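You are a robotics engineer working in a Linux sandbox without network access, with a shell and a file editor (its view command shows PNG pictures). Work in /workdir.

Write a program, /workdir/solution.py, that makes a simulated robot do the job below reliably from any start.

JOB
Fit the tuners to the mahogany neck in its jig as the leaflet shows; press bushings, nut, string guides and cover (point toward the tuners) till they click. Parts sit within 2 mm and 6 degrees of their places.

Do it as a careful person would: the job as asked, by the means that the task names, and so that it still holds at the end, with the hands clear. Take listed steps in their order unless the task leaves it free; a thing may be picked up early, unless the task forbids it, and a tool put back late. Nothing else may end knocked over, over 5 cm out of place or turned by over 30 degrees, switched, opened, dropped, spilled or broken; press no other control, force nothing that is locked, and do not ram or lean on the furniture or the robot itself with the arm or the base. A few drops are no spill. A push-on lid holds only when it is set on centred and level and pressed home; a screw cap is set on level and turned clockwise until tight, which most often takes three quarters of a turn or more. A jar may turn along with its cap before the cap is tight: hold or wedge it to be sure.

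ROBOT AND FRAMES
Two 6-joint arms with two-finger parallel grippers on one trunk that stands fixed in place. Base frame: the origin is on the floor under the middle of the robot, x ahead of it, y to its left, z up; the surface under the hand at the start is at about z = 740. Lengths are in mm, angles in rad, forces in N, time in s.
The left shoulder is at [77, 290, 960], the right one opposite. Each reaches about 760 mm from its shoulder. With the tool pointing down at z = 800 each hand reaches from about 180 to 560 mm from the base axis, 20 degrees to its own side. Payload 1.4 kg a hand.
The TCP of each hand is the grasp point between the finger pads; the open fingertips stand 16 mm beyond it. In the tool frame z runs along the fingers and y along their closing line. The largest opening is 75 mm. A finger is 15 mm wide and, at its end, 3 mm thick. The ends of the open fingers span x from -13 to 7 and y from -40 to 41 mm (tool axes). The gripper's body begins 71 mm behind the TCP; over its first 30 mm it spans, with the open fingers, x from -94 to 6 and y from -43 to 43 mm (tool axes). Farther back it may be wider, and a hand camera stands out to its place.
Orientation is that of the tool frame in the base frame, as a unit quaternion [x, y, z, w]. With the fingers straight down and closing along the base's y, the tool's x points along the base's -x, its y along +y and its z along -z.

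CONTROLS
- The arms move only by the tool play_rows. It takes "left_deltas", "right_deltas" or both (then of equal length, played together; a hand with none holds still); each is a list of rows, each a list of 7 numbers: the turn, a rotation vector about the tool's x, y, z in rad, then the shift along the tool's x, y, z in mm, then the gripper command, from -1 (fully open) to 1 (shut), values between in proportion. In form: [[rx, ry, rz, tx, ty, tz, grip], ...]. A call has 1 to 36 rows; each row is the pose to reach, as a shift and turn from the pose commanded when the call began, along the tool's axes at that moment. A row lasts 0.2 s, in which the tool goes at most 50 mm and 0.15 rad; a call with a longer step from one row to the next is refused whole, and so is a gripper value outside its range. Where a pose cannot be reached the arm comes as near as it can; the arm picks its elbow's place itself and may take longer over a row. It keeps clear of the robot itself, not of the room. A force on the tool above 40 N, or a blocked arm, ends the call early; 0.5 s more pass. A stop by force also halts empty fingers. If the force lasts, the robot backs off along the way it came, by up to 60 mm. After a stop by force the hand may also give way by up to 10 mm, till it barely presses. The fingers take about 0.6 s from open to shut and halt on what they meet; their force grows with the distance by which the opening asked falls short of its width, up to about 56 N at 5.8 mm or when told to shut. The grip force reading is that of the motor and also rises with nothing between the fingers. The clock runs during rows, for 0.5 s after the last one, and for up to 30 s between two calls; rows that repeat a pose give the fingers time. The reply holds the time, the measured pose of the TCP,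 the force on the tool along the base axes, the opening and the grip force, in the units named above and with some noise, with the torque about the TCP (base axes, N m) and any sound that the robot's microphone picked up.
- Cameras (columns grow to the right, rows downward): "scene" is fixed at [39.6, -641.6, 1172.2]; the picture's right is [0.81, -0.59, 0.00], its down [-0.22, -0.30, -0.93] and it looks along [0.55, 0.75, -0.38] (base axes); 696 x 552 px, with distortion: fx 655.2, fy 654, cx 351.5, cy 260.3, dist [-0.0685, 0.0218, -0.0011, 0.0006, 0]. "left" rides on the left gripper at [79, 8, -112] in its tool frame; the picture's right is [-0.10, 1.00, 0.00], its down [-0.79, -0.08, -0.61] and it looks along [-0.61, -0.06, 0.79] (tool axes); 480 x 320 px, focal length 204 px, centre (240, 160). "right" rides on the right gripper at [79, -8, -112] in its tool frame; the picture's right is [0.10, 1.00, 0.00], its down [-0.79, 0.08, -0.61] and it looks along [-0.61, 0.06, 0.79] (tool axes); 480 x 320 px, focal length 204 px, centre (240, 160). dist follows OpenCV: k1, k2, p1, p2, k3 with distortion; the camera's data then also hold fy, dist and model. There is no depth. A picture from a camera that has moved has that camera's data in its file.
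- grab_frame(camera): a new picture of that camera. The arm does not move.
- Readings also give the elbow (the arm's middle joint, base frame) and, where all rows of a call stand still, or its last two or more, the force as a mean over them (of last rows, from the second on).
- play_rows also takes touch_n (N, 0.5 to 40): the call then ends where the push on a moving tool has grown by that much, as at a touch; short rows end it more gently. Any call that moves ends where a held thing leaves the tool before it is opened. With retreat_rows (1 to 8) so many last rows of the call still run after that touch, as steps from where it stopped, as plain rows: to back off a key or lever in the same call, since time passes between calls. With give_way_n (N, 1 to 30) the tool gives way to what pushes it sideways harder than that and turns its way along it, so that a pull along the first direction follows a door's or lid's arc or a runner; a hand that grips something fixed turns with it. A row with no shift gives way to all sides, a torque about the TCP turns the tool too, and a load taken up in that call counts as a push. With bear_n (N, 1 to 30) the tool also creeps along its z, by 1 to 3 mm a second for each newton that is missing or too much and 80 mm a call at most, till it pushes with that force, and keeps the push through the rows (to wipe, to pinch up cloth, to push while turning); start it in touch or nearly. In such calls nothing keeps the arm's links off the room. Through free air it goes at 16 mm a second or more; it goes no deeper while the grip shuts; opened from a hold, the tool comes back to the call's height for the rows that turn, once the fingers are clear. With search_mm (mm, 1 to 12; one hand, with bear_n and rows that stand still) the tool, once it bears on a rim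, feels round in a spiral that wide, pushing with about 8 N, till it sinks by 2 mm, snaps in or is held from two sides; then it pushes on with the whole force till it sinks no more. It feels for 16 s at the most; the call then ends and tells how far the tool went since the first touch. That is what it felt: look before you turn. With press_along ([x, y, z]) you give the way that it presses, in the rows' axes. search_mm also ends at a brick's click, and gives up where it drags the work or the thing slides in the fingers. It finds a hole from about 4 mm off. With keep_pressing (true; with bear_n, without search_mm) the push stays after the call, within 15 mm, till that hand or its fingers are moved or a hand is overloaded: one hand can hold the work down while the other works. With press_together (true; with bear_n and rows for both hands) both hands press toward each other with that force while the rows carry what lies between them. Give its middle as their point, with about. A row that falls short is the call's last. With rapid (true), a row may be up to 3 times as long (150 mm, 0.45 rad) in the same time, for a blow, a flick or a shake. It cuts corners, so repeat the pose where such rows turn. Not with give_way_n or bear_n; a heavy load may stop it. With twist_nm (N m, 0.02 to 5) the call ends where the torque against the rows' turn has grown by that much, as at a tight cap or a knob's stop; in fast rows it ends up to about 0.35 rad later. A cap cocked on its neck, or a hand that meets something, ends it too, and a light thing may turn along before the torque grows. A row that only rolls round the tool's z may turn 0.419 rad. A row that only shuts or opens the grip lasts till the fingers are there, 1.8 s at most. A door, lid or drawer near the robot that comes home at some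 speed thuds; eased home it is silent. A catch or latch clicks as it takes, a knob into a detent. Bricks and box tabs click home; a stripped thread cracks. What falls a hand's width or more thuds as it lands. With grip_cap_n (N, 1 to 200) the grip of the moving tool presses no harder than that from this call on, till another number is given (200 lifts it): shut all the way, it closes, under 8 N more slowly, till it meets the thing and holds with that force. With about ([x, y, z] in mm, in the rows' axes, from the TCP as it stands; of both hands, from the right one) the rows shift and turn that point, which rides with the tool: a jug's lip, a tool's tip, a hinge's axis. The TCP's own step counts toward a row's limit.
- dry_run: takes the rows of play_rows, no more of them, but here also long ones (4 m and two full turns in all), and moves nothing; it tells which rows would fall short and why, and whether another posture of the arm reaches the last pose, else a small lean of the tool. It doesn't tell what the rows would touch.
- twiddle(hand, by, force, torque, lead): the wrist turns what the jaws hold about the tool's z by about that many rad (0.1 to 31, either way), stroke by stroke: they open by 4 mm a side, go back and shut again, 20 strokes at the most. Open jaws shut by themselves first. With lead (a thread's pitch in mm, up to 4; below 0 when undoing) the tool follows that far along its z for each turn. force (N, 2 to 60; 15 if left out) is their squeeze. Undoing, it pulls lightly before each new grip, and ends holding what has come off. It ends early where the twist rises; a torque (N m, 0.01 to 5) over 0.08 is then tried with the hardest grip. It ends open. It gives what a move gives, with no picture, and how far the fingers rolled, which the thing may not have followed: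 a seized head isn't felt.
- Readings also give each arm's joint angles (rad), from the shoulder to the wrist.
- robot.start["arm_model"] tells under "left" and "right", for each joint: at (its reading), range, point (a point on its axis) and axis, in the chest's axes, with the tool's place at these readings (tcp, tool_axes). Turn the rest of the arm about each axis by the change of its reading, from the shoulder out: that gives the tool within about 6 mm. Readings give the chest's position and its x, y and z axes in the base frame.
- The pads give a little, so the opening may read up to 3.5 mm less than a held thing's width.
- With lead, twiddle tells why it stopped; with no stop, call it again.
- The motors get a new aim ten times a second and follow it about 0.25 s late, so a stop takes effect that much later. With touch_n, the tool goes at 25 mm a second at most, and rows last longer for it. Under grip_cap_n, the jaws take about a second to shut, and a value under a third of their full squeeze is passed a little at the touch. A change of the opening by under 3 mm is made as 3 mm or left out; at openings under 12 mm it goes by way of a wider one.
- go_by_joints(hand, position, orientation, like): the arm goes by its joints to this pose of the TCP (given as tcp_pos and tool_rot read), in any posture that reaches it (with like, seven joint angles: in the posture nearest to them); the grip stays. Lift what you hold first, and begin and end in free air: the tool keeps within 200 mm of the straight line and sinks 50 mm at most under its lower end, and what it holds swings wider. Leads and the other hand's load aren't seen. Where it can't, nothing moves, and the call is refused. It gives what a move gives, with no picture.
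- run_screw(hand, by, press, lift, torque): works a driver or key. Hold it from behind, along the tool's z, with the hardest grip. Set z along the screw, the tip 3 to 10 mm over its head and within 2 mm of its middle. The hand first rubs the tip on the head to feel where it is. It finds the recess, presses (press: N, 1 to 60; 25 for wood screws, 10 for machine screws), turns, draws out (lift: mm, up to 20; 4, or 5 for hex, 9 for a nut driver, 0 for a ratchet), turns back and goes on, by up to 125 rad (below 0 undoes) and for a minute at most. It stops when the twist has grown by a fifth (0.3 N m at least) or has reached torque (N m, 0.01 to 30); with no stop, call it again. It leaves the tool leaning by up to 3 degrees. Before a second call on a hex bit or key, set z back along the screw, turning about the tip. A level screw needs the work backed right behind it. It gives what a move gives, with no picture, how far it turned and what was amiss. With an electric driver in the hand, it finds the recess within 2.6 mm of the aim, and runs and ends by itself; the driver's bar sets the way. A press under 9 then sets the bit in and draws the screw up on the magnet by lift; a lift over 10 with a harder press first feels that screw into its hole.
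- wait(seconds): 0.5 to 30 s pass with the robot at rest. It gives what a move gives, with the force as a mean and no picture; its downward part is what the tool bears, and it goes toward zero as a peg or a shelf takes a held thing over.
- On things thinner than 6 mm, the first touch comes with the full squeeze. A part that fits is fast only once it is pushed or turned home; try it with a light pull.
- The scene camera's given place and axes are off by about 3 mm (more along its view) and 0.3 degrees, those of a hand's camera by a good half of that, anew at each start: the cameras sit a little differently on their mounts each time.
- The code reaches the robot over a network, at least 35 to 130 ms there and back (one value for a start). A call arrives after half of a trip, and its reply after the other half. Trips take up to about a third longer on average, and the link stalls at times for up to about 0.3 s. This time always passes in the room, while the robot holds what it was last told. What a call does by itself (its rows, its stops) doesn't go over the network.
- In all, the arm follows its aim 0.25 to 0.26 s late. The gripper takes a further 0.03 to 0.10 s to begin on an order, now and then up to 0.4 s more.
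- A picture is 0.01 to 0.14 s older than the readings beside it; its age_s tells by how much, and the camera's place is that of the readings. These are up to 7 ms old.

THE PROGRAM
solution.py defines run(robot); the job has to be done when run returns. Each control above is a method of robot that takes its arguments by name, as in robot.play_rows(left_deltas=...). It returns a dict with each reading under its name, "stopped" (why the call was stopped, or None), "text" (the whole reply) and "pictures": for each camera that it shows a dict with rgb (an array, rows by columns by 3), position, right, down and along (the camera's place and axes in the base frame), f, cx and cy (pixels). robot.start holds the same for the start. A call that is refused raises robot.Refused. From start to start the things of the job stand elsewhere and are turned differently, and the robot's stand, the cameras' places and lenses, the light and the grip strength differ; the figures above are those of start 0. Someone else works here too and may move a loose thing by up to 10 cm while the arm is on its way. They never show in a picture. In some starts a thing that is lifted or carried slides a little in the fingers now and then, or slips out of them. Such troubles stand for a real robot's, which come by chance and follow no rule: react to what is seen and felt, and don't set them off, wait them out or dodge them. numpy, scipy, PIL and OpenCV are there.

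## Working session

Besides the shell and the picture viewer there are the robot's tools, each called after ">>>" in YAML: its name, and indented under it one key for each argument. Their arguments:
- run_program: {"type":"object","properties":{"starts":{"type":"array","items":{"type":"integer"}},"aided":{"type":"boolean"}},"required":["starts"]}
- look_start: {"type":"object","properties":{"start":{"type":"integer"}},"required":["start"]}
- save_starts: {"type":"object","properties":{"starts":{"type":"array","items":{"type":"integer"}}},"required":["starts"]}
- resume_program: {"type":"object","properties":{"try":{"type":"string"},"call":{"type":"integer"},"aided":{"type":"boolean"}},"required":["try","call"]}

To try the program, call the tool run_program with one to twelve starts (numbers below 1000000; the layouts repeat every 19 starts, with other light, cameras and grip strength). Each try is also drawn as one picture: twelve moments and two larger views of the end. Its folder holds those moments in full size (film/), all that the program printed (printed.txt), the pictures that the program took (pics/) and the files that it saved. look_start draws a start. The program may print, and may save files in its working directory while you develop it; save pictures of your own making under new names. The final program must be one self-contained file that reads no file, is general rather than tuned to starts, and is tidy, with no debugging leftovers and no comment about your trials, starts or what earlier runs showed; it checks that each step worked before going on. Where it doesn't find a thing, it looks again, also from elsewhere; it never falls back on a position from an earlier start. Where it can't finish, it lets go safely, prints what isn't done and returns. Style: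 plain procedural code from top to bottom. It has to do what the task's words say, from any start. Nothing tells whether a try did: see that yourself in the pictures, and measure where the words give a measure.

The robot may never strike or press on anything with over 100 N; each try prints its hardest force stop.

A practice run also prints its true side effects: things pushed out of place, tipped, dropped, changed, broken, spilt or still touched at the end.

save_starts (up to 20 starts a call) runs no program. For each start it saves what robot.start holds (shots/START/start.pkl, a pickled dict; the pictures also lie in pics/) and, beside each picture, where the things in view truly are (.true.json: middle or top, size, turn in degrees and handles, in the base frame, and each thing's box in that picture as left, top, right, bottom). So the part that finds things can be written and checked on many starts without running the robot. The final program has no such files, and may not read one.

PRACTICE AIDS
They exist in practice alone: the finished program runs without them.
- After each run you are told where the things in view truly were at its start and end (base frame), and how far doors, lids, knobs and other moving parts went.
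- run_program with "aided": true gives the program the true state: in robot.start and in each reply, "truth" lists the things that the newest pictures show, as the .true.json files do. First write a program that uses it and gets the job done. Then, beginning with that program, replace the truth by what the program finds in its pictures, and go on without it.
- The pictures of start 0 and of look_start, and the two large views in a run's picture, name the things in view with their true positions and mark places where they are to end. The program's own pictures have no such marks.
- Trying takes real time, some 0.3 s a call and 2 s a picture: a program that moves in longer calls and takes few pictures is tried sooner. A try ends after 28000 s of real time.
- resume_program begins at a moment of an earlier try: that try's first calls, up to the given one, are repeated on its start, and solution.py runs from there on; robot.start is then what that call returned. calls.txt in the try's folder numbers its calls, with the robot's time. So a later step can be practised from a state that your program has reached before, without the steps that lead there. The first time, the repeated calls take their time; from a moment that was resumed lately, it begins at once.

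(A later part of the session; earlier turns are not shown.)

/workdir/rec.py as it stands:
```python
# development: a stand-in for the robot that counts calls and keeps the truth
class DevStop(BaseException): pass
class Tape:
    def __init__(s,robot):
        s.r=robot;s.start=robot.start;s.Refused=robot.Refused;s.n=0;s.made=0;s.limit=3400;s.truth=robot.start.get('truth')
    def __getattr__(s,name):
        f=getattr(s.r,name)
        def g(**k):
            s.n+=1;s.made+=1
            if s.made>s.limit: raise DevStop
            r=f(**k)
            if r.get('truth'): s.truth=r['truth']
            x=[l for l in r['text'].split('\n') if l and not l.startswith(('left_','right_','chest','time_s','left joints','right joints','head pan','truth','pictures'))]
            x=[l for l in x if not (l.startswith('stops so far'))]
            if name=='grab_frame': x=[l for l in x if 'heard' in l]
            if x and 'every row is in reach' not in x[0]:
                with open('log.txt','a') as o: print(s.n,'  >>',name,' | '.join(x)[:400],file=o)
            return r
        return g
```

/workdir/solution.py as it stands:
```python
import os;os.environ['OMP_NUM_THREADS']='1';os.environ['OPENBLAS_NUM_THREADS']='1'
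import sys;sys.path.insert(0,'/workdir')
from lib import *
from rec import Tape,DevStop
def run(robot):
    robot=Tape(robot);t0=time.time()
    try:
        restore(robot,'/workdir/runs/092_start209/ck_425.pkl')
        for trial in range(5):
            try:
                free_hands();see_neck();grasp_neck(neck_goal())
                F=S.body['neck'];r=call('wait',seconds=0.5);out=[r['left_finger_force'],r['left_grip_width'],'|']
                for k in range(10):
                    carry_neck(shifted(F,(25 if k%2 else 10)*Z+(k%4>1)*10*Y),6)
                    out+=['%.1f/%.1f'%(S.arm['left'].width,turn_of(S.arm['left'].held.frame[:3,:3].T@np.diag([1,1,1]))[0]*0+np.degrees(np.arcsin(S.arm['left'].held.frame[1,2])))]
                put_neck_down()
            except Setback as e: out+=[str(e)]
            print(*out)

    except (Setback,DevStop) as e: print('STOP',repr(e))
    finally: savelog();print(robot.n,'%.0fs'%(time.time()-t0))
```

```bash
cd /workdir && ls && wc -l src/*.py && diff -rq src src_bak_091
```

```text
__pycache__
ba0.py
ba1.py
ba2.pkl
ba2.py
ba3.pkl
ba3.py
body2.pkl
body48.pkl
build.py
crops.py
dev.py
dims.py
ed.py
exp_body.txt
exp_tuner.py
fin.py
fing.py
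fnd.py
good_091.py
km.pkl
km.py
km2.py
lib.py
mk.py
mon.txt
mont.py
n1.py
n2.py
n3.py
n4.py
nk.py
o1.txt
o2.txt
pics
plot.py
queue.txt
rec.py
runs
sb.sh
shots
show.py
simarm.py
solution.py
src
src_bak_044
src_bak_047
src_bak_051
src_bak_056
src_bak_059
src_bak_060
src_bak_064
src_bak_069
src_bak_074
src_bak_080
src_bak_086
src_bak_091
start0
t.py
t10.py
t11.py
t12.py
t13.py
t14.py
t15.py
t16.py
t17.py
t18.py
t19.py
t2.py
t20.py
t21.py
t22.py
t23.py
t24.py
t25.py
t26.py
t27.py
t28.py
t29.py
t3.py
t30.py
t31.py
t32.py
t33.pkl
t33.py
t34.py
t35.py
t36.py
t37.py
t38.py
t39.py
t4.py
t40.py
t41.py
t42.pkl
t42.py
t43.py
t5.py
t50.py
t51.py
t52.py
t53.py
t54.py
t55.py
t56.py
t6.py
t60.py
t61.py
t62.py
t63.py
t64.py
t65.py
t66.py
t67.py
t68.py
t69.py
t7.py
t70.py
t71.py
t72.py
t73.py
t74.py
t75.py
t76.py
t77.py
t78.py
t79.py
t8.py
t80.py
t81.py
t82.py
t8h.py
t9.py
t90.py
t91.py
t92.py
t93.py
util.py
v
   231 src/a_base.py
   155 src/b_views.py
   204 src/c_bench.py
   482 src/d_parts.py
   340 src/e_motion.py
   198 src/f_survey.py
   313 src/g_plan.py
   479 src/h_handle.py
    47 src/i_job.py
   219 src/j_neck.py
   133 src/k_fit.py
   117 src/z_run.py
  2918 total
Files src/c_bench.py and src_bak_091/c_bench.py differ
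Files src/f_survey.py and src_bak_091/f_survey.py differ
```

```bash
cd /workdir && cat src/j_neck.py
```

```text
# ---------------------------------------------------------------- the neck

NECK_WEIGHT, NECK_LEVEL, POST_TOP, NECK_OPENING = 4.0, 770.3, 796.6, 66.0
NECK_SEARCH = [(60, -330), (-60, -330), (-60, -170), (60, -170), (60, 0), (-60, 0), (-60, 200), (60, 200)]


def neck_grip(start, goal):
    """The left tool's pose on the neck; it leans no farther than the reach demands, lest the neck roll in the fingers."""
    choices = np.array([(yaw * DEG, pitch * DEG, lean * DEG, lift) for yaw in (-90, 90) for pitch in range(-20, 31, 5)
                        for lean in range(-24, 35, 2) for lift in (0, 4, 8)])
    grips = np.array([pose(turn(-Y * lean) @ pointing_down(yaw, pitch), (0, NECK_BALANCE, 16 + 3 * abs(lean) + lift)) for yaw, pitch, lean, lift in choices])
    _, pitches, leans, lifts = choices.T
    costs = 8 * leans**2 + 0.08 * np.maximum(abs(leans) / DEG - 18, 0) ** 2 + 3 * (pitches - 0.1) ** 2 + 0.3 * lifts
    for frame, weight in ((start, 0.3), (shifted(start, 45 * Z), 0.3), (goal, 1), (shifted(goal, 45 * Z), 0.3)):
        costs += weight * (reach_cost("left", frame @ grips) + body_cost("left", frame @ grips, NECK_OPENING))
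    S.neck_known = False
    map_obstacles()
    S.neck_known = True
    costs += np.minimum(clash_cost(start @ grips, NECK_OPENING, stroke=NECK_OPENING - 45), 25)
    if costs.min() == np.inf:
        raise Setback("the neck is out of reach")
    note("neckgrip", choice=choices[costs.argmin()] / [DEG, DEG, DEG, 1], cost=costs.min())
    return grips[costs.argmin()]


def neck_goal(lift=0.0):
    return S.body["jig"] @ pose(position=(0, POST_OFFSET, NECK_LEVEL + lift))


def neck_berth():
    """Where on its cradle the neck is best taken from: as it lay, or nearer to the robot if that is far off."""
    distance = length((S.cradle @ [0, NECK_BALANCE, 0, 1])[:2] + S.origin[:2] - [60, 300])
    return shifted(S.cradle, -X * np.clip(S.cradle[0, 3] - 105, 0, 25) * (distance > 603))


def neck_offsets(goal):
    """How far the neck's head, its middle and its heel are from where this pose has them."""
    points = np.outer([0, NECK_BALANCE, NECK_END], Y)
    return apply(S.body["neck"], points) - apply(goal, points)


def neck_is_down(across=1.3):
    """Whether the neck lies true; the margin kept for errors of measurement shrinks with each setback."""
    (head, middle, _), across = neck_offsets(neck_goal()), min(across + 0.2 * S.setbacks, 1.9)
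    return max(length(head[:2]), length(middle[:2])) < across and max(abs(head[2]), abs(middle[2])) < 1.5


def neck_is_on_posts():
    head = neck_offsets(neck_goal())[0]
    return length(head[:2]) < 4 and head[2] < POST_TOP - NECK_LEVEL - 3.5


def see_neck():
    """Measures where the neck lies, by views of its head, its middle and its heel; seeks it if it has moved."""
    known = S.body["neck"]
    for sought in (False, True):
        if sought:
            x, y = apply(known, NECK_BALANCE * Y[None])[0, :2]
            targets = [(np.clip(x + i, -110, 130), np.clip(y + j, -250, 480)) for i, j in NECK_SEARCH]
            views = overview(np.array(targets), 250)
            roll = (0, 0.3, -0.3, 0, 0.7, -0.7)[S.neck_searches % 6]
            find_neck(views, (x, y, 765), (110, 110, 25), (0.07, 0.3 if roll else 0.05, 0.4), roll)
            S.neck_searches += 1
            note("findneck", views=views, neck=dg(S.body["neck"]), truth_=trf("mahog", 0))
        disturb("neck", [0.003, 0.02, 0.005, 1.5, 1.5, 1], NECK_BALANCE * Y)
        disturb("jig", [0, 0, 0.001, 0.4, 0.4, 0], 240 * Y)
        views = overview(apply(S.body["neck"], np.outer([-45, 60, 250, 490], Y))[:, :2], 210)
        note("neck", views=views, off=list(neck_offsets(neck_goal())), neck=dg(S.body["neck"]), truth_=trf("mahog", 0))
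        matches = [view.neck_matches for view in views] or [0]
        if np.mean(matches) > max(70 - 10 * S.setbacks, 40) and min(matches) > max(20 - 2 * S.setbacks, 8):
            S.neck_searches = 0
            return
    S.body["neck"] = known
    raise Setback("the neck isn't to be found")


def see_carried_neck(hands, doubt=1.0):
    """Measures how the neck hangs in the left hand, whose arm flexes under the load."""
    arm, state, part = S.arm["left"], ARM_STATE["left"], BODY_STATE["neck"]
    views = [snap(hand) for hand in hands]
    S.body["neck"] = tool_pose("left") @ arm.held.frame
    S.spread[state, state][-6:, -6:] += np.diag(2 * doubt * REMAINDER) ** 2
    modes, carried = error_modes("left", arm.reading, arm.angles, arm.slack), np.eye(STATE_SIZE)
    modes[3:] += np.cross(modes[:3].T, S.body["neck"][:3, 3] - tool_pose("left")[:3, 3]).T
    carried[part], carried[part, state] = 0, modes
    S.spread = carried @ S.spread @ carried.T
    disturb("neck", [0.02, 0.005 * doubt**2, 0.002 * doubt, 0.4 * doubt, 2.5, 0.4 * doubt], NECK_BALANCE * Y)
    for view in views:
        locate(view, 9.0)
    note("carried", views=views, off=list(neck_offsets(neck_goal())), roll=dg(S.body["neck"])[1] / DEG)
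    arm.held.frame = inverse(tool_pose("left")) @ S.body["neck"]


def steer_neck(frame):
    held = S.arm["left"].held
    nudge("left", frame @ inverse(held.frame), (held.frame @ [0, 80, 0, 1])[:3], [170, 60, 200])


def reach_round_neck(grip):
    """Brings the open left fingers down on both sides of the neck."""
    tool = S.body["neck"] @ grip
    S.arm["left"].grip = 1 - NECK_OPENING / 37.5
    travel("left", shifted(tool, -45 * tool[:3, 2]))
    disturb("neck", [0.001, 0.005, 0.001, 1, 1, 0.3], NECK_BALANCE * Y)
    if look("left").neck_matches < 25:
        raise Setback("the neck isn't where it was")
    tool = S.body["neck"] @ grip
    glide("left", shifted(tool, -12 * tool[:3, 2]), 8)
    settle("left", tool, 1.5, 2, 4, np.zeros(3), pace=5)
    note("shut", miss=twist_between(tool, tool_pose("left")))
    if length(miss_of("left", tool, np.zeros(3))) > 6:
        raise Setback("the fingers don't get down beside the neck")


def leave_neck():
    S.arm["left"].held = None
    set_fingers("left", NECK_OPENING)
    tool = tool_pose("left")
    glide("left", shifted(tool, -45 * tool[:3, 2]), 8)


def grasp_neck(goal):
    arm = S.arm["left"]
    reach_round_neck(neck_grip(S.body["neck"], goal))
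    set_fingers("left", 0)
    arm.held = Record(kind="neck", frame=inverse(tool_pose("left")) @ S.body["neck"], width=48)
    check_grip("left")
    see_carried_neck(["left"], 3)
    bear("left", NECK_WEIGHT)
    see_carried_neck(["left"], 2)


def release_neck(frame):
    """Lets the neck down the last bit to this pose, and takes the hand off it."""
    steer_neck(shifted(frame, -Z))
    S.body["neck"] = frame
    bear("left", 0.0)
    leave_neck()


def carry_neck(frame, pace):
    if glide("left", frame @ inverse(S.arm["left"].held.frame), pace)["stopped"]:
        raise Setback("the neck met something on its way")
    see_carried_neck(["left"], 2)


def carry_neck_over(frame):
    """Lifts the neck clear of the posts, levels it and brings it over this pose."""
    middle, goal = (apply(each, NECK_BALANCE * Y[None])[0] for each in (S.body["neck"], frame))
    carry_neck(shifted(S.body["neck"], max(POST_TOP + 4 - middle[2], 8) * Z), 6)
    carry_neck(shifted(frame, np.r_[0.85 * (middle - goal)[:2], POST_TOP + 20 - goal[2]]), 8)
    carry_neck(shifted(frame, (POST_TOP + 18 - goal[2]) * Z), 10)


def put_neck_down():
    """Lets go of the neck where it is safe: on the posts if it is on them, or else on its cradle."""
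    see_carried_neck(["left"], 2)
    frame = neck_goal() if neck_is_on_posts() else neck_berth()
    if not neck_is_on_posts():
        carry_neck_over(frame)
    for lift in (10, 3, 3):
        steer_neck(shifted(frame, lift * Z))
        see_carried_neck(["left"])
    release_neck(frame)


def draw_neck_in():
    """Slides a neck that lies far off along its cradle to its berth, where the fingers can take it more upright."""
    middle = neck_offsets(neck_berth())[1]
    if middle[0] > 15 and abs(middle[2]) < 3:
        grasp_neck(neck_berth())
        carry_neck(neck_berth(), 2)
        release_neck(S.body["neck"])
        see_neck()


def lower_neck():
    """Steers the carried neck, watched by the right camera, over the posts and down on them."""
    clear, waited = POST_TOP - NECK_LEVEL, 0
    travel("right", viewpoint("right", neck_goal(clear + 10)[:3, 3], 200, steepness=17 * DEG)[0], np.inf)
    for _ in range(90):
        see_carried_neck(HANDS)
        head, middle, heel = neck_offsets(neck_goal())
        astray = max(length(head[:2]), abs(middle[0]) / 1.4) - 0.1 * waited
        if neck_is_on_posts():
            lift = max(head[2] - 9, 3)
            if head[2] < 5.5 and heel[2] < 6 and astray < 0.6:
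                return
        elif astray < (0.9 if head[2] > clear + 1.5 else 1.6) and head[2] < clear + 7 and middle[2] > clear - 1.5:
            lift, waited = clear - 7, -1
        else:
            lift = clear + 4
        waited += lift in (3, clear + 4) or waited < 0
        steer_neck(neck_goal(lift))
    raise Setback("the neck won't go down over the posts")


def mount_neck():
    """Puts the neck on the tuners' posts, or sets it straight if it is on them."""
    see_neck()
    if S.setbacks and not neck_is_on_posts():
        if abs(neck_offsets(neck_goal())[0, 0]) < 95:
            grasp_neck(neck_berth())
            put_neck_down()
            see_neck()
        seat_tuners()
    if not neck_is_down():
        draw_neck_in()
        grasp_neck(neck_goal())
        if not neck_is_on_posts():
            carry_neck_over(neck_goal())
        lower_neck()
        release_neck(neck_goal())
        see_neck()
    if not neck_is_down():
        raise Setback("the neck doesn't lie true")
    note_neck_in_place()
```

```bash
cd /workdir && cp good_091.py solution.py && wc -l solution.py && df -h . | tail -1
```

```text
2868 solution.py
/dev/vda        252G   18G   64G  22% /
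```

>>> run_program:
  starts: [1006,1007,1008,1009,1010,1011,1012]

```text
start 1006: the program ran to its end; ended at 2447 s after 1951 calls; force stops 0; side effects: none; picture: runs/099_start1006/film.png
truly, at the start (base frame, mm): mahogany neck middle [582.0, 223.0, 777.0], turned -93.0 degrees; bass side tuner middle [367.0, -146.0, 767.0], turned -36.0 degrees; bass side tuner middle [437.0, -157.0, 767.0], turned 28.0 degrees; bass side tuner middle [597.0, -139.0, 758.0], turned 175.0 degrees; treble side tuner middle [357.0, -244.0, 767.0], turned 90.0 degrees; treble side tuner middle [395.0, -298.0, 761.0], turned -112.0 degrees; treble side tuner middle [514.0, -270.0, 767.0], turned -106.0 degrees; tuner bushing middle [310.0, 196.0, 753.0], turned 66.0 degrees; tuner bushing middle [303.0, 232.0, 753.0], turned -70.0 degrees; tuner bushing middle [344.0, 1.0, 747.0], turned 94.0 degrees; tuner bushing middle [346.0, -75.0, 744.0], turned -161.0 degrees; tuner bushing middle [280.0, -2.0, 744.0], turned 167.0 degrees; tuner bushing middle [348.0, 76.0, 744.0], turned 29.0 degrees; bone nut middle [346.0, 417.0, 742.0], turned -144.0 degrees; truss rod cover middle [345.0, 342.0, 749.0], turned -2.0 degrees; string guide middle [260.0, 287.0, 744.0], turned -16.0 degrees
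truly, at the end (base frame, mm): mahogany neck middle [444.0, 220.0, 783.0], turned -90.0 degrees; treble side tuner middle [407.0, -60.0, 777.0], turned 90.0 degrees; treble side tuner middle [407.0, 20.0, 777.0], turned 90.0 degrees; treble side tuner middle [407.0, -20.0, 777.0], turned 90.0 degrees; tuner bushing middle [464.0, -17.0, 783.0], turned 45.0 degrees; tuner bushing middle [464.0, 23.0, 783.0], turned -180.0 degrees; tuner bushing middle [422.0, 23.0, 783.0], turned 76.0 degrees; tuner bushing middle [464.0, -57.0, 783.0], turned -23.0 degrees; tuner bushing middle [422.0, -17.0, 783.0], turned 150.0 degrees; tuner bushing middle [422.0, -57.0, 783.0], turned -8.0 degrees; bone nut middle [443.0, 87.0, 795.0], turned 90.0 degrees; truss rod cover middle [443.0, 56.0, 783.0], turned -89.0 degrees; string guide middle [424.0, 53.0, 786.0], turned -126.0 degrees; string guide middle [462.0, 53.0, 786.0], turned 168.0 degrees; fittings board middle [312.0, 170.0, 748.0], turned -90.0 degrees; neck jig middle [442.0, 221.0, 755.0], turned -90.0 degrees
the neck: the neck doesn't lie true
bushing 3: the bushing won't go into its place
All parts are fitted.

start 1007: the program ran to its end; ended at 1909 s after 1545 calls; force stops 0; side effects: none; picture: runs/099_start1007/film.png
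truly, at the start (base frame, mm): mahogany neck middle [605.0, 210.0, 777.0], turned -89.0 degrees; bass side tuner middle [390.0, -178.0, 767.0], turned -9.0 degrees; bass side tuner middle [501.0, -172.0, 767.0], turned 24.0 degrees; bass side tuner middle [565.0, -140.0, 767.0], turned -104.0 degrees; treble side tuner middle [362.0, -264.0, 767.0], turned -27.0 degrees; treble side tuner middle [474.0, -252.0, 767.0], turned -153.0 degrees; treble side tuner middle [578.0, -270.0, 767.0], turned 39.0 degrees; tuner bushing middle [352.0, 190.0, 753.0], turned 86.0 degrees; tuner bushing middle [398.0, 351.0, 744.0], turned 168.0 degrees; tuner bushing middle [396.0, -75.0, 744.0], turned -90.0 degrees; tuner bushing middle [382.0, 43.0, 753.0], turned 158.0 degrees; tuner bushing middle [392.0, 246.0, 746.0], turned 94.0 degrees; tuner bushing middle [375.0, -12.0, 753.0], turned -56.0 degrees; bone nut middle [395.0, 410.0, 742.0], turned 178.0 degrees; truss rod cover middle [332.0, 259.0, 751.0], turned 0.0 degrees; string guide middle [317.0, 328.0, 744.0], turned 25.0 degrees
truly, at the end (base frame, mm): mahogany neck middle [493.0, 221.0, 783.0], turned -90.0 degrees; bass side tuner middle [529.0, 20.0, 777.0], turned -90.0 degrees; bass side tuner middle [529.0, -20.0, 777.0], turned -90.0 degrees; bass side tuner middle [529.0, -60.0, 777.0], turned -90.0 degrees; treble side tuner middle [457.0, -20.0, 777.0], turned 90.0 degrees; treble side tuner middle [457.0, -60.0, 777.0], turned 90.0 degrees; treble side tuner middle [457.0, 20.0, 777.0], turned 90.0 degrees; tuner bushing middle [471.0, -16.0, 783.0], turned -4.0 degrees; tuner bushing middle [471.0, 24.0, 783.0], turned 123.0 degrees; tuner bushing middle [513.0, -56.0, 783.0], turned -57.0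 degrees; tuner bushing middle [513.0, -16.0, 783.0], turned -171.0 degrees; tuner bushing middle [513.0, 24.0, 783.0], turned 63.0 degrees; tuner bushing middle [471.0, -56.0, 783.0], turned 59.0 degrees; bone nut middle [493.0, 87.0, 795.0], turned -90.0 degrees; truss rod cover middle [493.0, 57.0, 783.0], turned -90.0 degrees; string guide middle [474.0, 54.0, 786.0], turned -149.0 degrees
bushing 5: the bushing isn't to be seen where it should be in the fingers
All parts are fitted.

start 1008: the program ran to its end; ended at 2458 s after 1810 calls; force stops 0; side effects: none; picture: runs/099_start1008/film.png
truly, at the start (base frame, mm): mahogany neck middle [514.0, 268.0, 777.0], turned -91.0 degrees; bass side tuner middle [305.0, -125.0, 767.0], turned 19.0 degrees; bass side tuner middle [382.0, -88.0, 767.0], turned 70.0 degrees; bass side tuner middle [533.0, -101.0, 762.0], turned 49.0 degrees; treble side tuner middle [459.0, -199.0, 767.0], turned -65.0 degrees; treble side tuner middle [378.0, -192.0, 767.0], turned 12.0 degrees; treble side tuner middle [534.0, -203.0, 762.0], turned 5.0 degrees; tuner bushing middle [255.0, 89.0, 753.0], turned 132.0 degrees; tuner bushing middle [295.0, -43.0, 744.0], turned 28.0 degrees; tuner bushing middle [281.0, 132.0, 753.0], turned -18.0 degrees; tuner bushing middle [294.0, 42.0, 744.0], turned 96.0 degrees; tuner bushing middle [233.0, -40.0, 746.0], turned -175.0 degrees; tuner bushing middle [228.0, 54.0, 744.0], turned -21.0 degrees; bone nut middle [225.0, 462.0, 742.0], turned -176.0 degrees; truss rod cover middle [294.0, 336.0, 749.0], turned -134.0 degrees; string guide middle [292.0, 424.0, 744.0], turned -128.0 degrees
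truly, at the end (base frame, mm): mahogany neck middle [394.0, 271.0, 783.0], turned -90.0 degrees; treble side tuner middle [357.0, 31.0, 777.0], turned 90.0 degrees; treble side tuner middle [357.0, -9.0, 777.0], turned 90.0 degrees; treble side tuner middle [357.0, 71.0, 777.0], turned 90.0 degrees; tuner bushing middle [373.0, 74.0, 783.0], turned 4.0 degrees; bone nut middle [394.0, 137.0, 795.0], turned -90.0 degrees; truss rod cover middle [394.0, 107.0, 783.0], turned -89.0 degrees; string guide middle [375.0, 104.0, 786.0], turned -162.0 degrees; neck jig middle [392.0, 272.0, 755.0], turned -90.0 degrees; fittings board middle [262.0, 221.0, 748.0], turned -90.0 degrees; neck cradle middle [514.0, 267.0, 752.0], turned -91.0 degrees; tuner board middle [393.0, -150.0, 744.0], turned -92.0 degrees
string guide 2: the guide can't be brought to its place in this grip
All parts are fitted.

start 1009: the program ran to its end; ended at 2245 s after 1735 calls; force stops 0; side effects: none; picture: runs/099_start1009/film.png
truly, at the start (base frame, mm): mahogany neck middle [483.0, 54.0, 777.0], turned -89.0 degrees; bass side tuner middle [189.0, -406.0, 761.0], turned 96.0 degrees; bass side tuner middle [268.0, -287.0, 767.0], turned -23.0 degrees; bass side tuner middle [509.0, -311.0, 758.0], turned -26.0 degrees; treble side tuner middle [252.0, -386.0, 767.0], turned -178.0 degrees; treble side tuner middle [345.0, -394.0, 767.0], turned 90.0 degrees; treble side tuner middle [463.0, -431.0, 767.0], turned -159.0 degrees; tuner bushing middle [246.0, 16.0, 744.0], turned -74.0 degrees; tuner bushing middle [247.0, -118.0, 744.0], turned 151.0 degrees; tuner bushing middle [229.0, 106.0, 753.0], turned 141.0 degrees; tuner bushing middle [182.0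, -117.0, 746.0], turned 107.0 degrees; tuner bushing middle [212.0, -167.0, 753.0], turned -90.0 degrees; tuner bushing middle [179.0, -181.0, 744.0], turned -90.0 degrees; bone nut middle [214.0, 244.0, 751.0], turned 86.0 degrees; truss rod cover middle [176.0, 192.0, 746.0], turned -119.0 degrees; string guide middle [243.0, 180.0, 744.0], turned 127.0 degrees
truly, at the end (base frame, mm): mahogany neck middle [343.0, 71.0, 783.0], turned -90.0 degrees; bass side tuner middle [378.0, -169.0, 777.0], turned -90.0 degrees; tuner board middle [345.0, -355.0, 744.0], turned -90.0 degrees
bushing 6: the bushing has slid in the fingers
string guide 2: the guide isn't where it was put
All parts are fitted.

start 1010: the program ran to its end; ended at 2815 s after 2120 calls; force stops 0; side effects: none; picture: runs/099_start1010/film.png
truly, at the start (base frame, mm): mahogany neck middle [564.0, 229.0, 777.0], turned -92.0 degrees; bass side tuner middle [321.0, -118.0, 761.0], turned 115.0 degrees; bass side tuner middle [505.0, -292.0, 767.0], turned -173.0 degrees; bass side tuner middle [578.0, -176.0, 768.0], turned 123.0 degrees; treble side tuner middle [386.0, -302.0, 762.0], turned -169.0 degrees; treble side tuner middle [445.0, -244.0, 767.0], turned 90.0 degrees; treble side tuner middle [580.0, -239.0, 767.0], turned 118.0 degrees; tuner bushing middle [328.0, -53.0, 753.0], turned -88.0 degrees; tuner bushing middle [264.0, 269.0, 744.0], turned 118.0 degrees; tuner bushing middle [332.0, 79.0, 753.0], turned -94.0 degrees; tuner bushing middle [279.0, 185.0, 744.0], turned -88.0 degrees; tuner bushing middle [342.0, -13.0, 746.0], turned 180.0 degrees; tuner bushing middle [278.0, 77.0, 744.0], turned -38.0 degrees; bone nut middle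 [305.0, 326.0, 751.0], turned -147.0 degrees; truss rod cover middle [305.0, 366.0, 754.0], turned -85.0 degrees; string guide middle [320.0, 409.0, 753.0], turned -165.0 degrees
truly, at the end (base frame, mm): mahogany neck middle [443.0, 221.0, 783.0], turned -90.0 degrees; bass side tuner middle [478.0, -20.0, 777.0], turned -90.0 degrees; bass side tuner middle [478.0, -59.0, 777.0], turned -89.0 degrees; bass side tuner middle [478.0, 20.0, 777.0], turned -91.0 degrees; treble side tuner middle [407.0, 21.0, 777.0], turned 90.0 degrees; treble side tuner middle [407.0, -59.0, 777.0], turned 90.0 degrees; treble side tuner middle [407.0, -19.0, 777.0], turned 90.0 degrees; tuner bushing middle [464.0, -56.0, 783.0], turned 154.0 degrees; tuner bushing middle [422.0, 24.0, 783.0], turned -16.0 degrees; tuner bushing middle [464.0, 24.0, 783.0], turned 75.0 degrees; tuner bushing middle [464.0, -16.0, 783.0], turned -20.0 degrees; tuner bushing middle [422.0, -16.0, 783.0], turned 140.0 degrees; tuner bushing middle [422.0, -56.0, 783.0], turned -74.0 degrees; bone nut middle [443.0, 87.0, 795.0], turned -90.0 degrees; truss rod cover middle [443.0, 57.0, 783.0], turned -90.0 degrees; string guide middle [462.0, 54.0, 786.0], turned 179.0 degrees
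bushing 2: the bushing isn't in the fingers as it should be
bushing 4: the bushing has slid in the fingers
bushing 5: the bushing has slid in the fingers
bushing 6: the bushing isn't in the fingers as it should be
All parts are fitted.

start 1011: the program ran to its end; ended at 2039 s after 1624 calls; force stops 0; side effects: none; picture: runs/099_start1011/film.png
truly, at the start (base frame, mm): mahogany neck middle [518.0, 201.0, 777.0], turned -90.0 degrees; bass side tuner middle [261.0, -185.0, 767.0], turned 167.0 degrees; bass side tuner middle [395.0, -168.0, 767.0], turned -90.0 degrees; bass side tuner middle [550.0, -160.0, 761.0], turned -28.0 degrees; treble side tuner middle [261.0, -253.0, 767.0], turned 96.0 degrees; treble side tuner middle [375.0, -264.0, 767.0], turned 123.0 degrees; treble side tuner middle [477.0, -246.0, 767.0], turned -152.0 degrees; tuner bushing middle [253.0, 60.0, 753.0], turned -34.0 degrees; tuner bushing middle [277.0, 152.0, 753.0], turned -5.0 degrees; tuner bushing middle [298.0, -15.0, 744.0], turned -144.0 degrees; tuner bushing middle [296.0, 78.0, 744.0], turned 52.0 degrees; tuner bushing middle [297.0, 17.0, 744.0], turned -128.0 degrees; tuner bushing middle [286.0, -98.0, 744.0], turned 4.0 degrees; bone nut middle [278.0, 410.0, 751.0], turned 0.0 degrees; truss rod cover middle [231.0, 302.0, 754.0], turned -44.0 degrees; string guide middle [206.0, 207.0, 744.0], turned -19.0 degrees
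truly, at the end (base frame, mm): mahogany neck middle [393.0, 222.0, 783.0], turned -90.0 degrees; bass side tuner middle [428.0, 21.0, 777.0], turned -90.0 degrees; bass side tuner middle [428.0, -59.0, 777.0], turned -90.0 degrees; bass side tuner middle [428.0, -19.0, 777.0], turned -90.0 degrees; treble side tuner middle [357.0, 21.0, 777.0], turned 90.0 degrees; treble side tuner middle [357.0, -59.0, 777.0], turned 90.0 degrees; treble side tuner middle [357.0, -19.0, 777.0], turned 90.0 degrees; tuner bushing middle [413.0, 25.0, 783.0], turned -44.0 degrees; tuner bushing middle [371.0, 25.0, 783.0], turned 33.0 degrees; tuner bushing middle [413.0, -55.0, 783.0], turned -107.0 degrees; tuner bushing middle [371.0, -15.0, 783.0], turned 38.0 degrees; tuner bushing middle [413.0, -15.0, 783.0], turned -121.0 degrees; bone nut middle [393.0, 88.0, 795.0], turned -90.0 degrees; truss rod cover middle [393.0, 58.0, 783.0], turned -89.0 degrees; string guide middle [374.0, 55.0, 786.0], turned -155.0 degrees; string guide middle [412.0, 55.0, 786.0], turned 165.0 degrees
bushing 6: the bushing isn't in the fingers as it should be
the nut: the nut isn't in the fingers as it should be
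string guide 2: the guide isn't where it was put
All parts are fitted.

start 1012: the program ran to its end; ended at 1994 s after 1495 calls; force stops 0; side effects: none; picture: runs/099_start1012/film.png
truly, at the start (base frame, mm): mahogany neck middle [598.0, 125.0, 777.0], turned -90.0 degrees; bass side tuner middle [379.0, -340.0, 767.0], turned -179.0 degrees; bass side tuner middle [477.0, -267.0, 767.0], turned -116.0 degrees; bass side tuner middle [558.0, -246.0, 767.0], turned 8.0 degrees; treble side tuner middle [343.0, -409.0, 762.0], turned 176.0 degrees; treble side tuner middle [491.0, -372.0, 767.0], turned 31.0 degrees; treble side tuner middle [578.0, -386.0, 769.0], turned 67.0 degrees; tuner bushing middle [282.0, -96.0, 746.0], turned -90.0 degrees; tuner bushing middle [300.0, 159.0, 753.0], turned 141.0 degrees; tuner bushing middle [279.0, -59.0, 744.0], turned -32.0 degrees; tuner bushing middle [342.0, 37.0, 746.0], turned 65.0 degrees; tuner bushing middle [344.0, 1.0, 744.0], turned -32.0 degrees; tuner bushing middle [319.0, 69.0, 753.0], turned -87.0 degrees; bone nut middle [282.0, 307.0, 749.0], turned -180.0 degrees; truss rod cover middle [287.0, 244.0, 754.0], turned -177.0 degrees; string guide middle [314.0, 210.0, 753.0], turned -86.0 degrees
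truly, at the end (base frame, mm): mahogany neck middle [444.0, 121.0, 783.0], turned -90.0 degrees; bass side tuner middle [478.0, -80.0, 777.0], turned -90.0 degrees; bass side tuner middle [478.0, -159.0, 777.0], turned -90.0 degrees; bass side tuner middle [478.0, -119.0, 777.0], turned -90.0 degrees; treble side tuner middle [407.0, -120.0, 777.0], turned 90.0 degrees; treble side tuner middle [407.0, -160.0, 777.0], turned 90.0 degrees; treble side tuner middle [407.0, -79.0, 777.0], turned 90.0 degrees; tuner bushing middle [463.0, -156.0, 783.0], turned -165.0 degrees; tuner bushing middle [422.0, -76.0, 783.0], turned 42.0 degrees; tuner bushing middle [421.0, -156.0, 783.0], turned -72.0 degrees; tuner bushing middle [422.0, -116.0, 783.0], turned 33.0 degrees; tuner bushing middle [464.0, -116.0, 783.0], turned 92.0 degrees; tuner bushing middle [464.0, -76.0, 783.0], turned -122.0 degrees; bone nut middle [443.0, -13.0, 795.0], turned 89.0 degrees; truss rod cover middle [443.0, -43.0, 783.0], turned -90.0 degrees; string guide middle [424.0, -46.0, 786.0], turned -166.0 degrees
All parts are fitted.
```

```bash
cd /workdir && cat fin.py && python fin.py 099 2
```

```text
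# montage of the last pictures of runs: python fin.py RUNNO [n]
import sys,glob,os,cv2,numpy as np
n=int(sys.argv[2]) if len(sys.argv)>2 else 4
rows=[]
runs=sorted(glob.glob(f'runs/{sys.argv[1]}_start*'))
if len(sys.argv)>3: runs=[r for r in runs if r.split('start')[1] in sys.argv[3].split(',')]
for r in runs:
    fs=sorted(glob.glob(r+'/pics/*.png'),key=lambda f:int(os.path.basename(f).split('_')[0]))
    fs=[f for f in fs if 'scene' not in f][-n:]
    ims=[]
    for f in fs:
        im=cv2.imread(f);im=np.clip(im*(110/max(im.mean(),40)),0,255).astype('uint8')
        cv2.putText(im,r.split('start')[1]+' '+os.path.basename(f),(4,14),0,0.5,(0,255,255),1);ims.append(im)
    rows.append(np.hstack(ims))
cv2.imwrite('v/a.png',np.vstack(rows))
```

View /workdir/v/a.png

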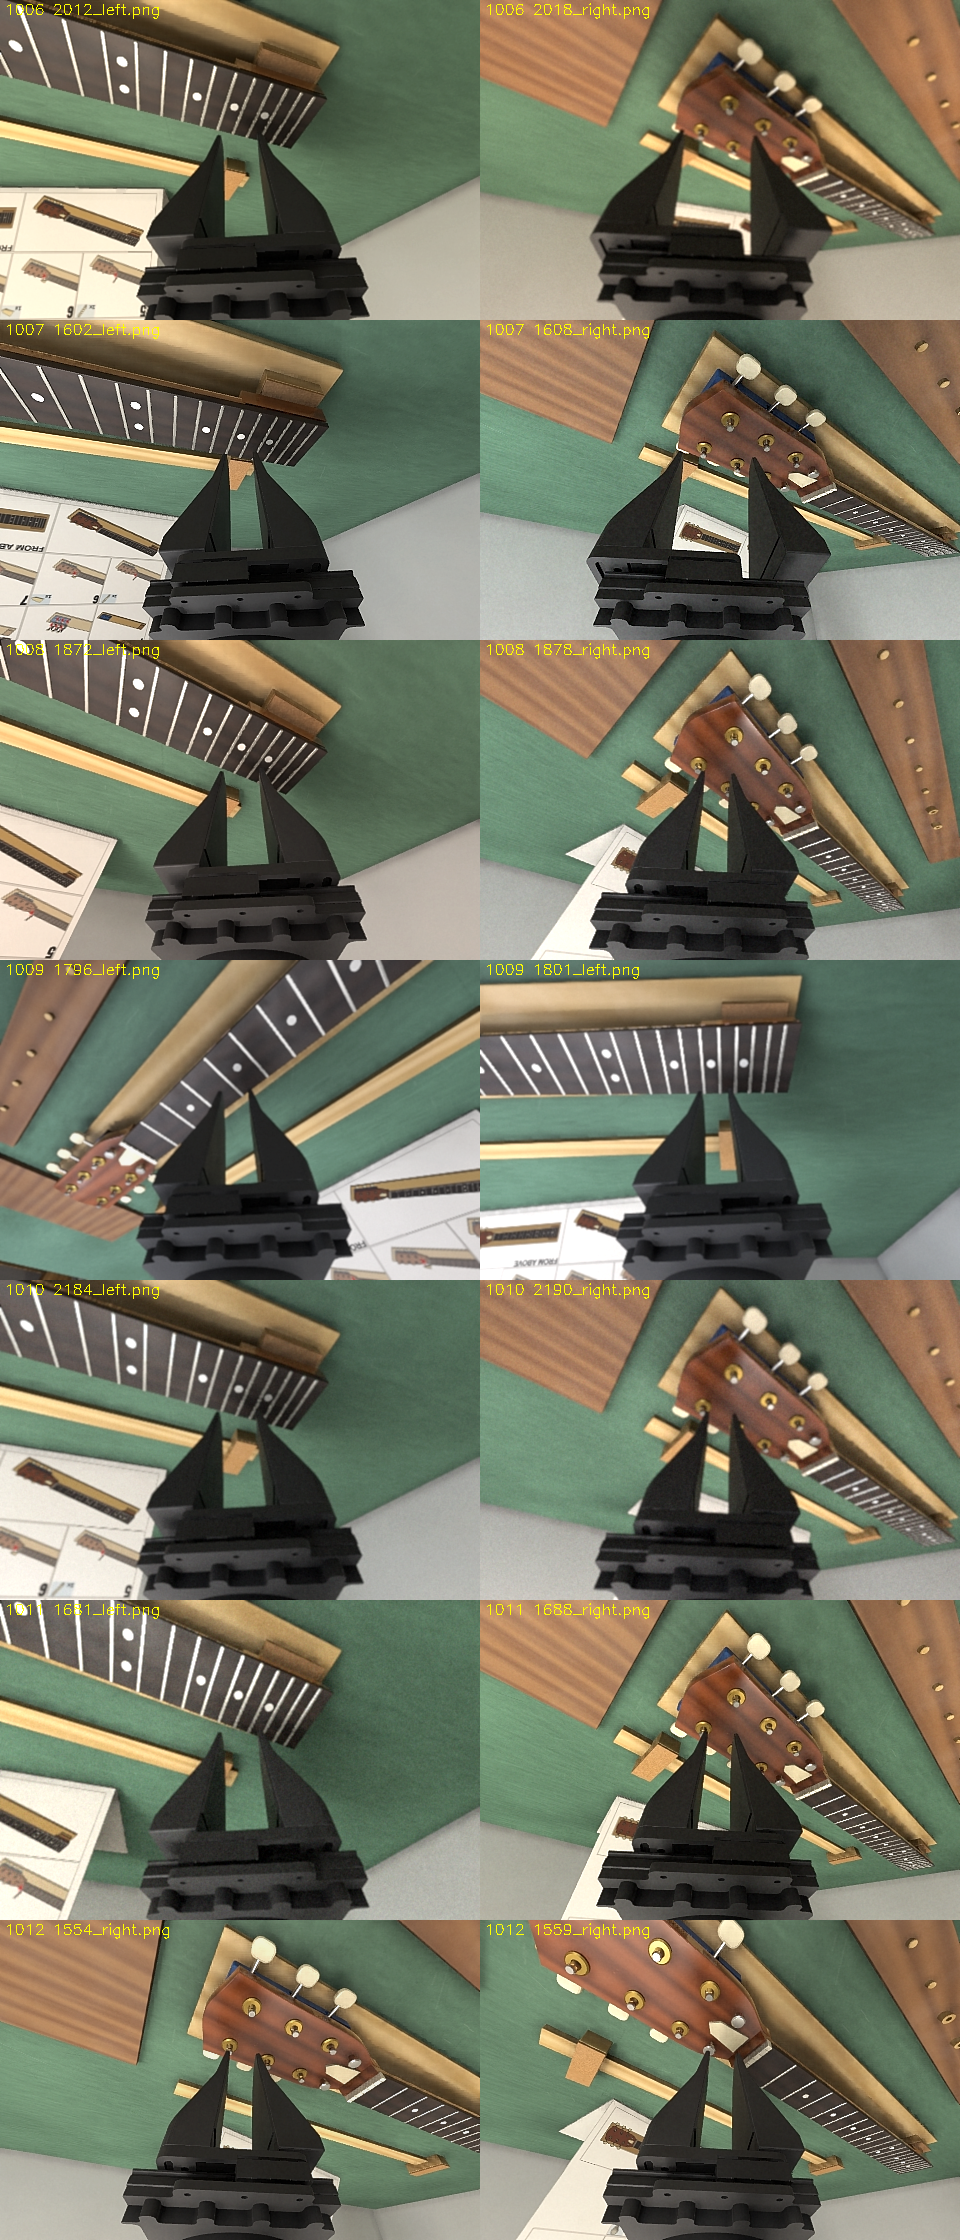

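```bash
cd /workdir && ls runs/099_start1009 runs/099_start1009/film; tail -25 runs/099_start1009/calls.txt | cut -c1-150; for s in 1006 1007 1008 1009 1010 1011 1012; do echo $s $(grep -c -i -E "snap|click" runs/099_start$s/calls.txt); done; ls runs/099_start1009/pics | tail -30 | tr '\n' ' '
```

```text
runs/099_start1009:
calls.txt
film
film.png
pics
printed.txt
solution.py

runs/099_start1009/film:
00_0s.png
01_53s.png
02_131s.png
03_213s.png
04_329s.png
05_504s.png
06_809s.png
07_1000s.png
08_1239s.png
09_1527s.png
10_1878s.png
11_2245s.png
1711 2221.6 s play_rows
1712 2222.8 s play_rows
1713 2223.6 s play_rows
1714 2223.6 s dry_run
1715 2225.2 s play_rows
1716 2226.0 s play_rows
1717 2226.0 s grab_frame
1718 2226.1 s dry_run
1719 2226.8 s play_rows
1720 2228.2 s play_rows
1721 2229.0 s play_rows
1722 2229.0 s grab_frame
1723 2229.8 s play_rows
1724 2233.6 s play_rows
1725 2233.7 s dry_run
1726 2237.6 s play_rows
1727 2238.4 s play_rows
1728 2238.4 s grab_frame
1729 2238.5 s dry_run
1730 2239.3 s play_rows
1731 2241.7 s play_rows
1732 2242.4 s play_rows
1733 2242.5 s grab_frame
1734 2243.2 s play_rows
1735 2245.4 s play_rows
1006 0
1007 0
1008 0
1009 0
1010 0
1011 0
1012 0
905_left.json 905_left.png 910_left.json 910_left.png 915_left.json 915_left.png 920_left.json 920_left.png 924_left.json 924_left.png 928_left.json 928_left.png 935_right.json 935_right.png 941_left.json 941_left.png 947_left.json 947_left.png 952_left.json 952_left.png 961_right.json 961_right.png 975_right.json 975_right.png 987_right.json 987_right.png 992_right.json 992_right.png 998_right.json 998_right.png 
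```

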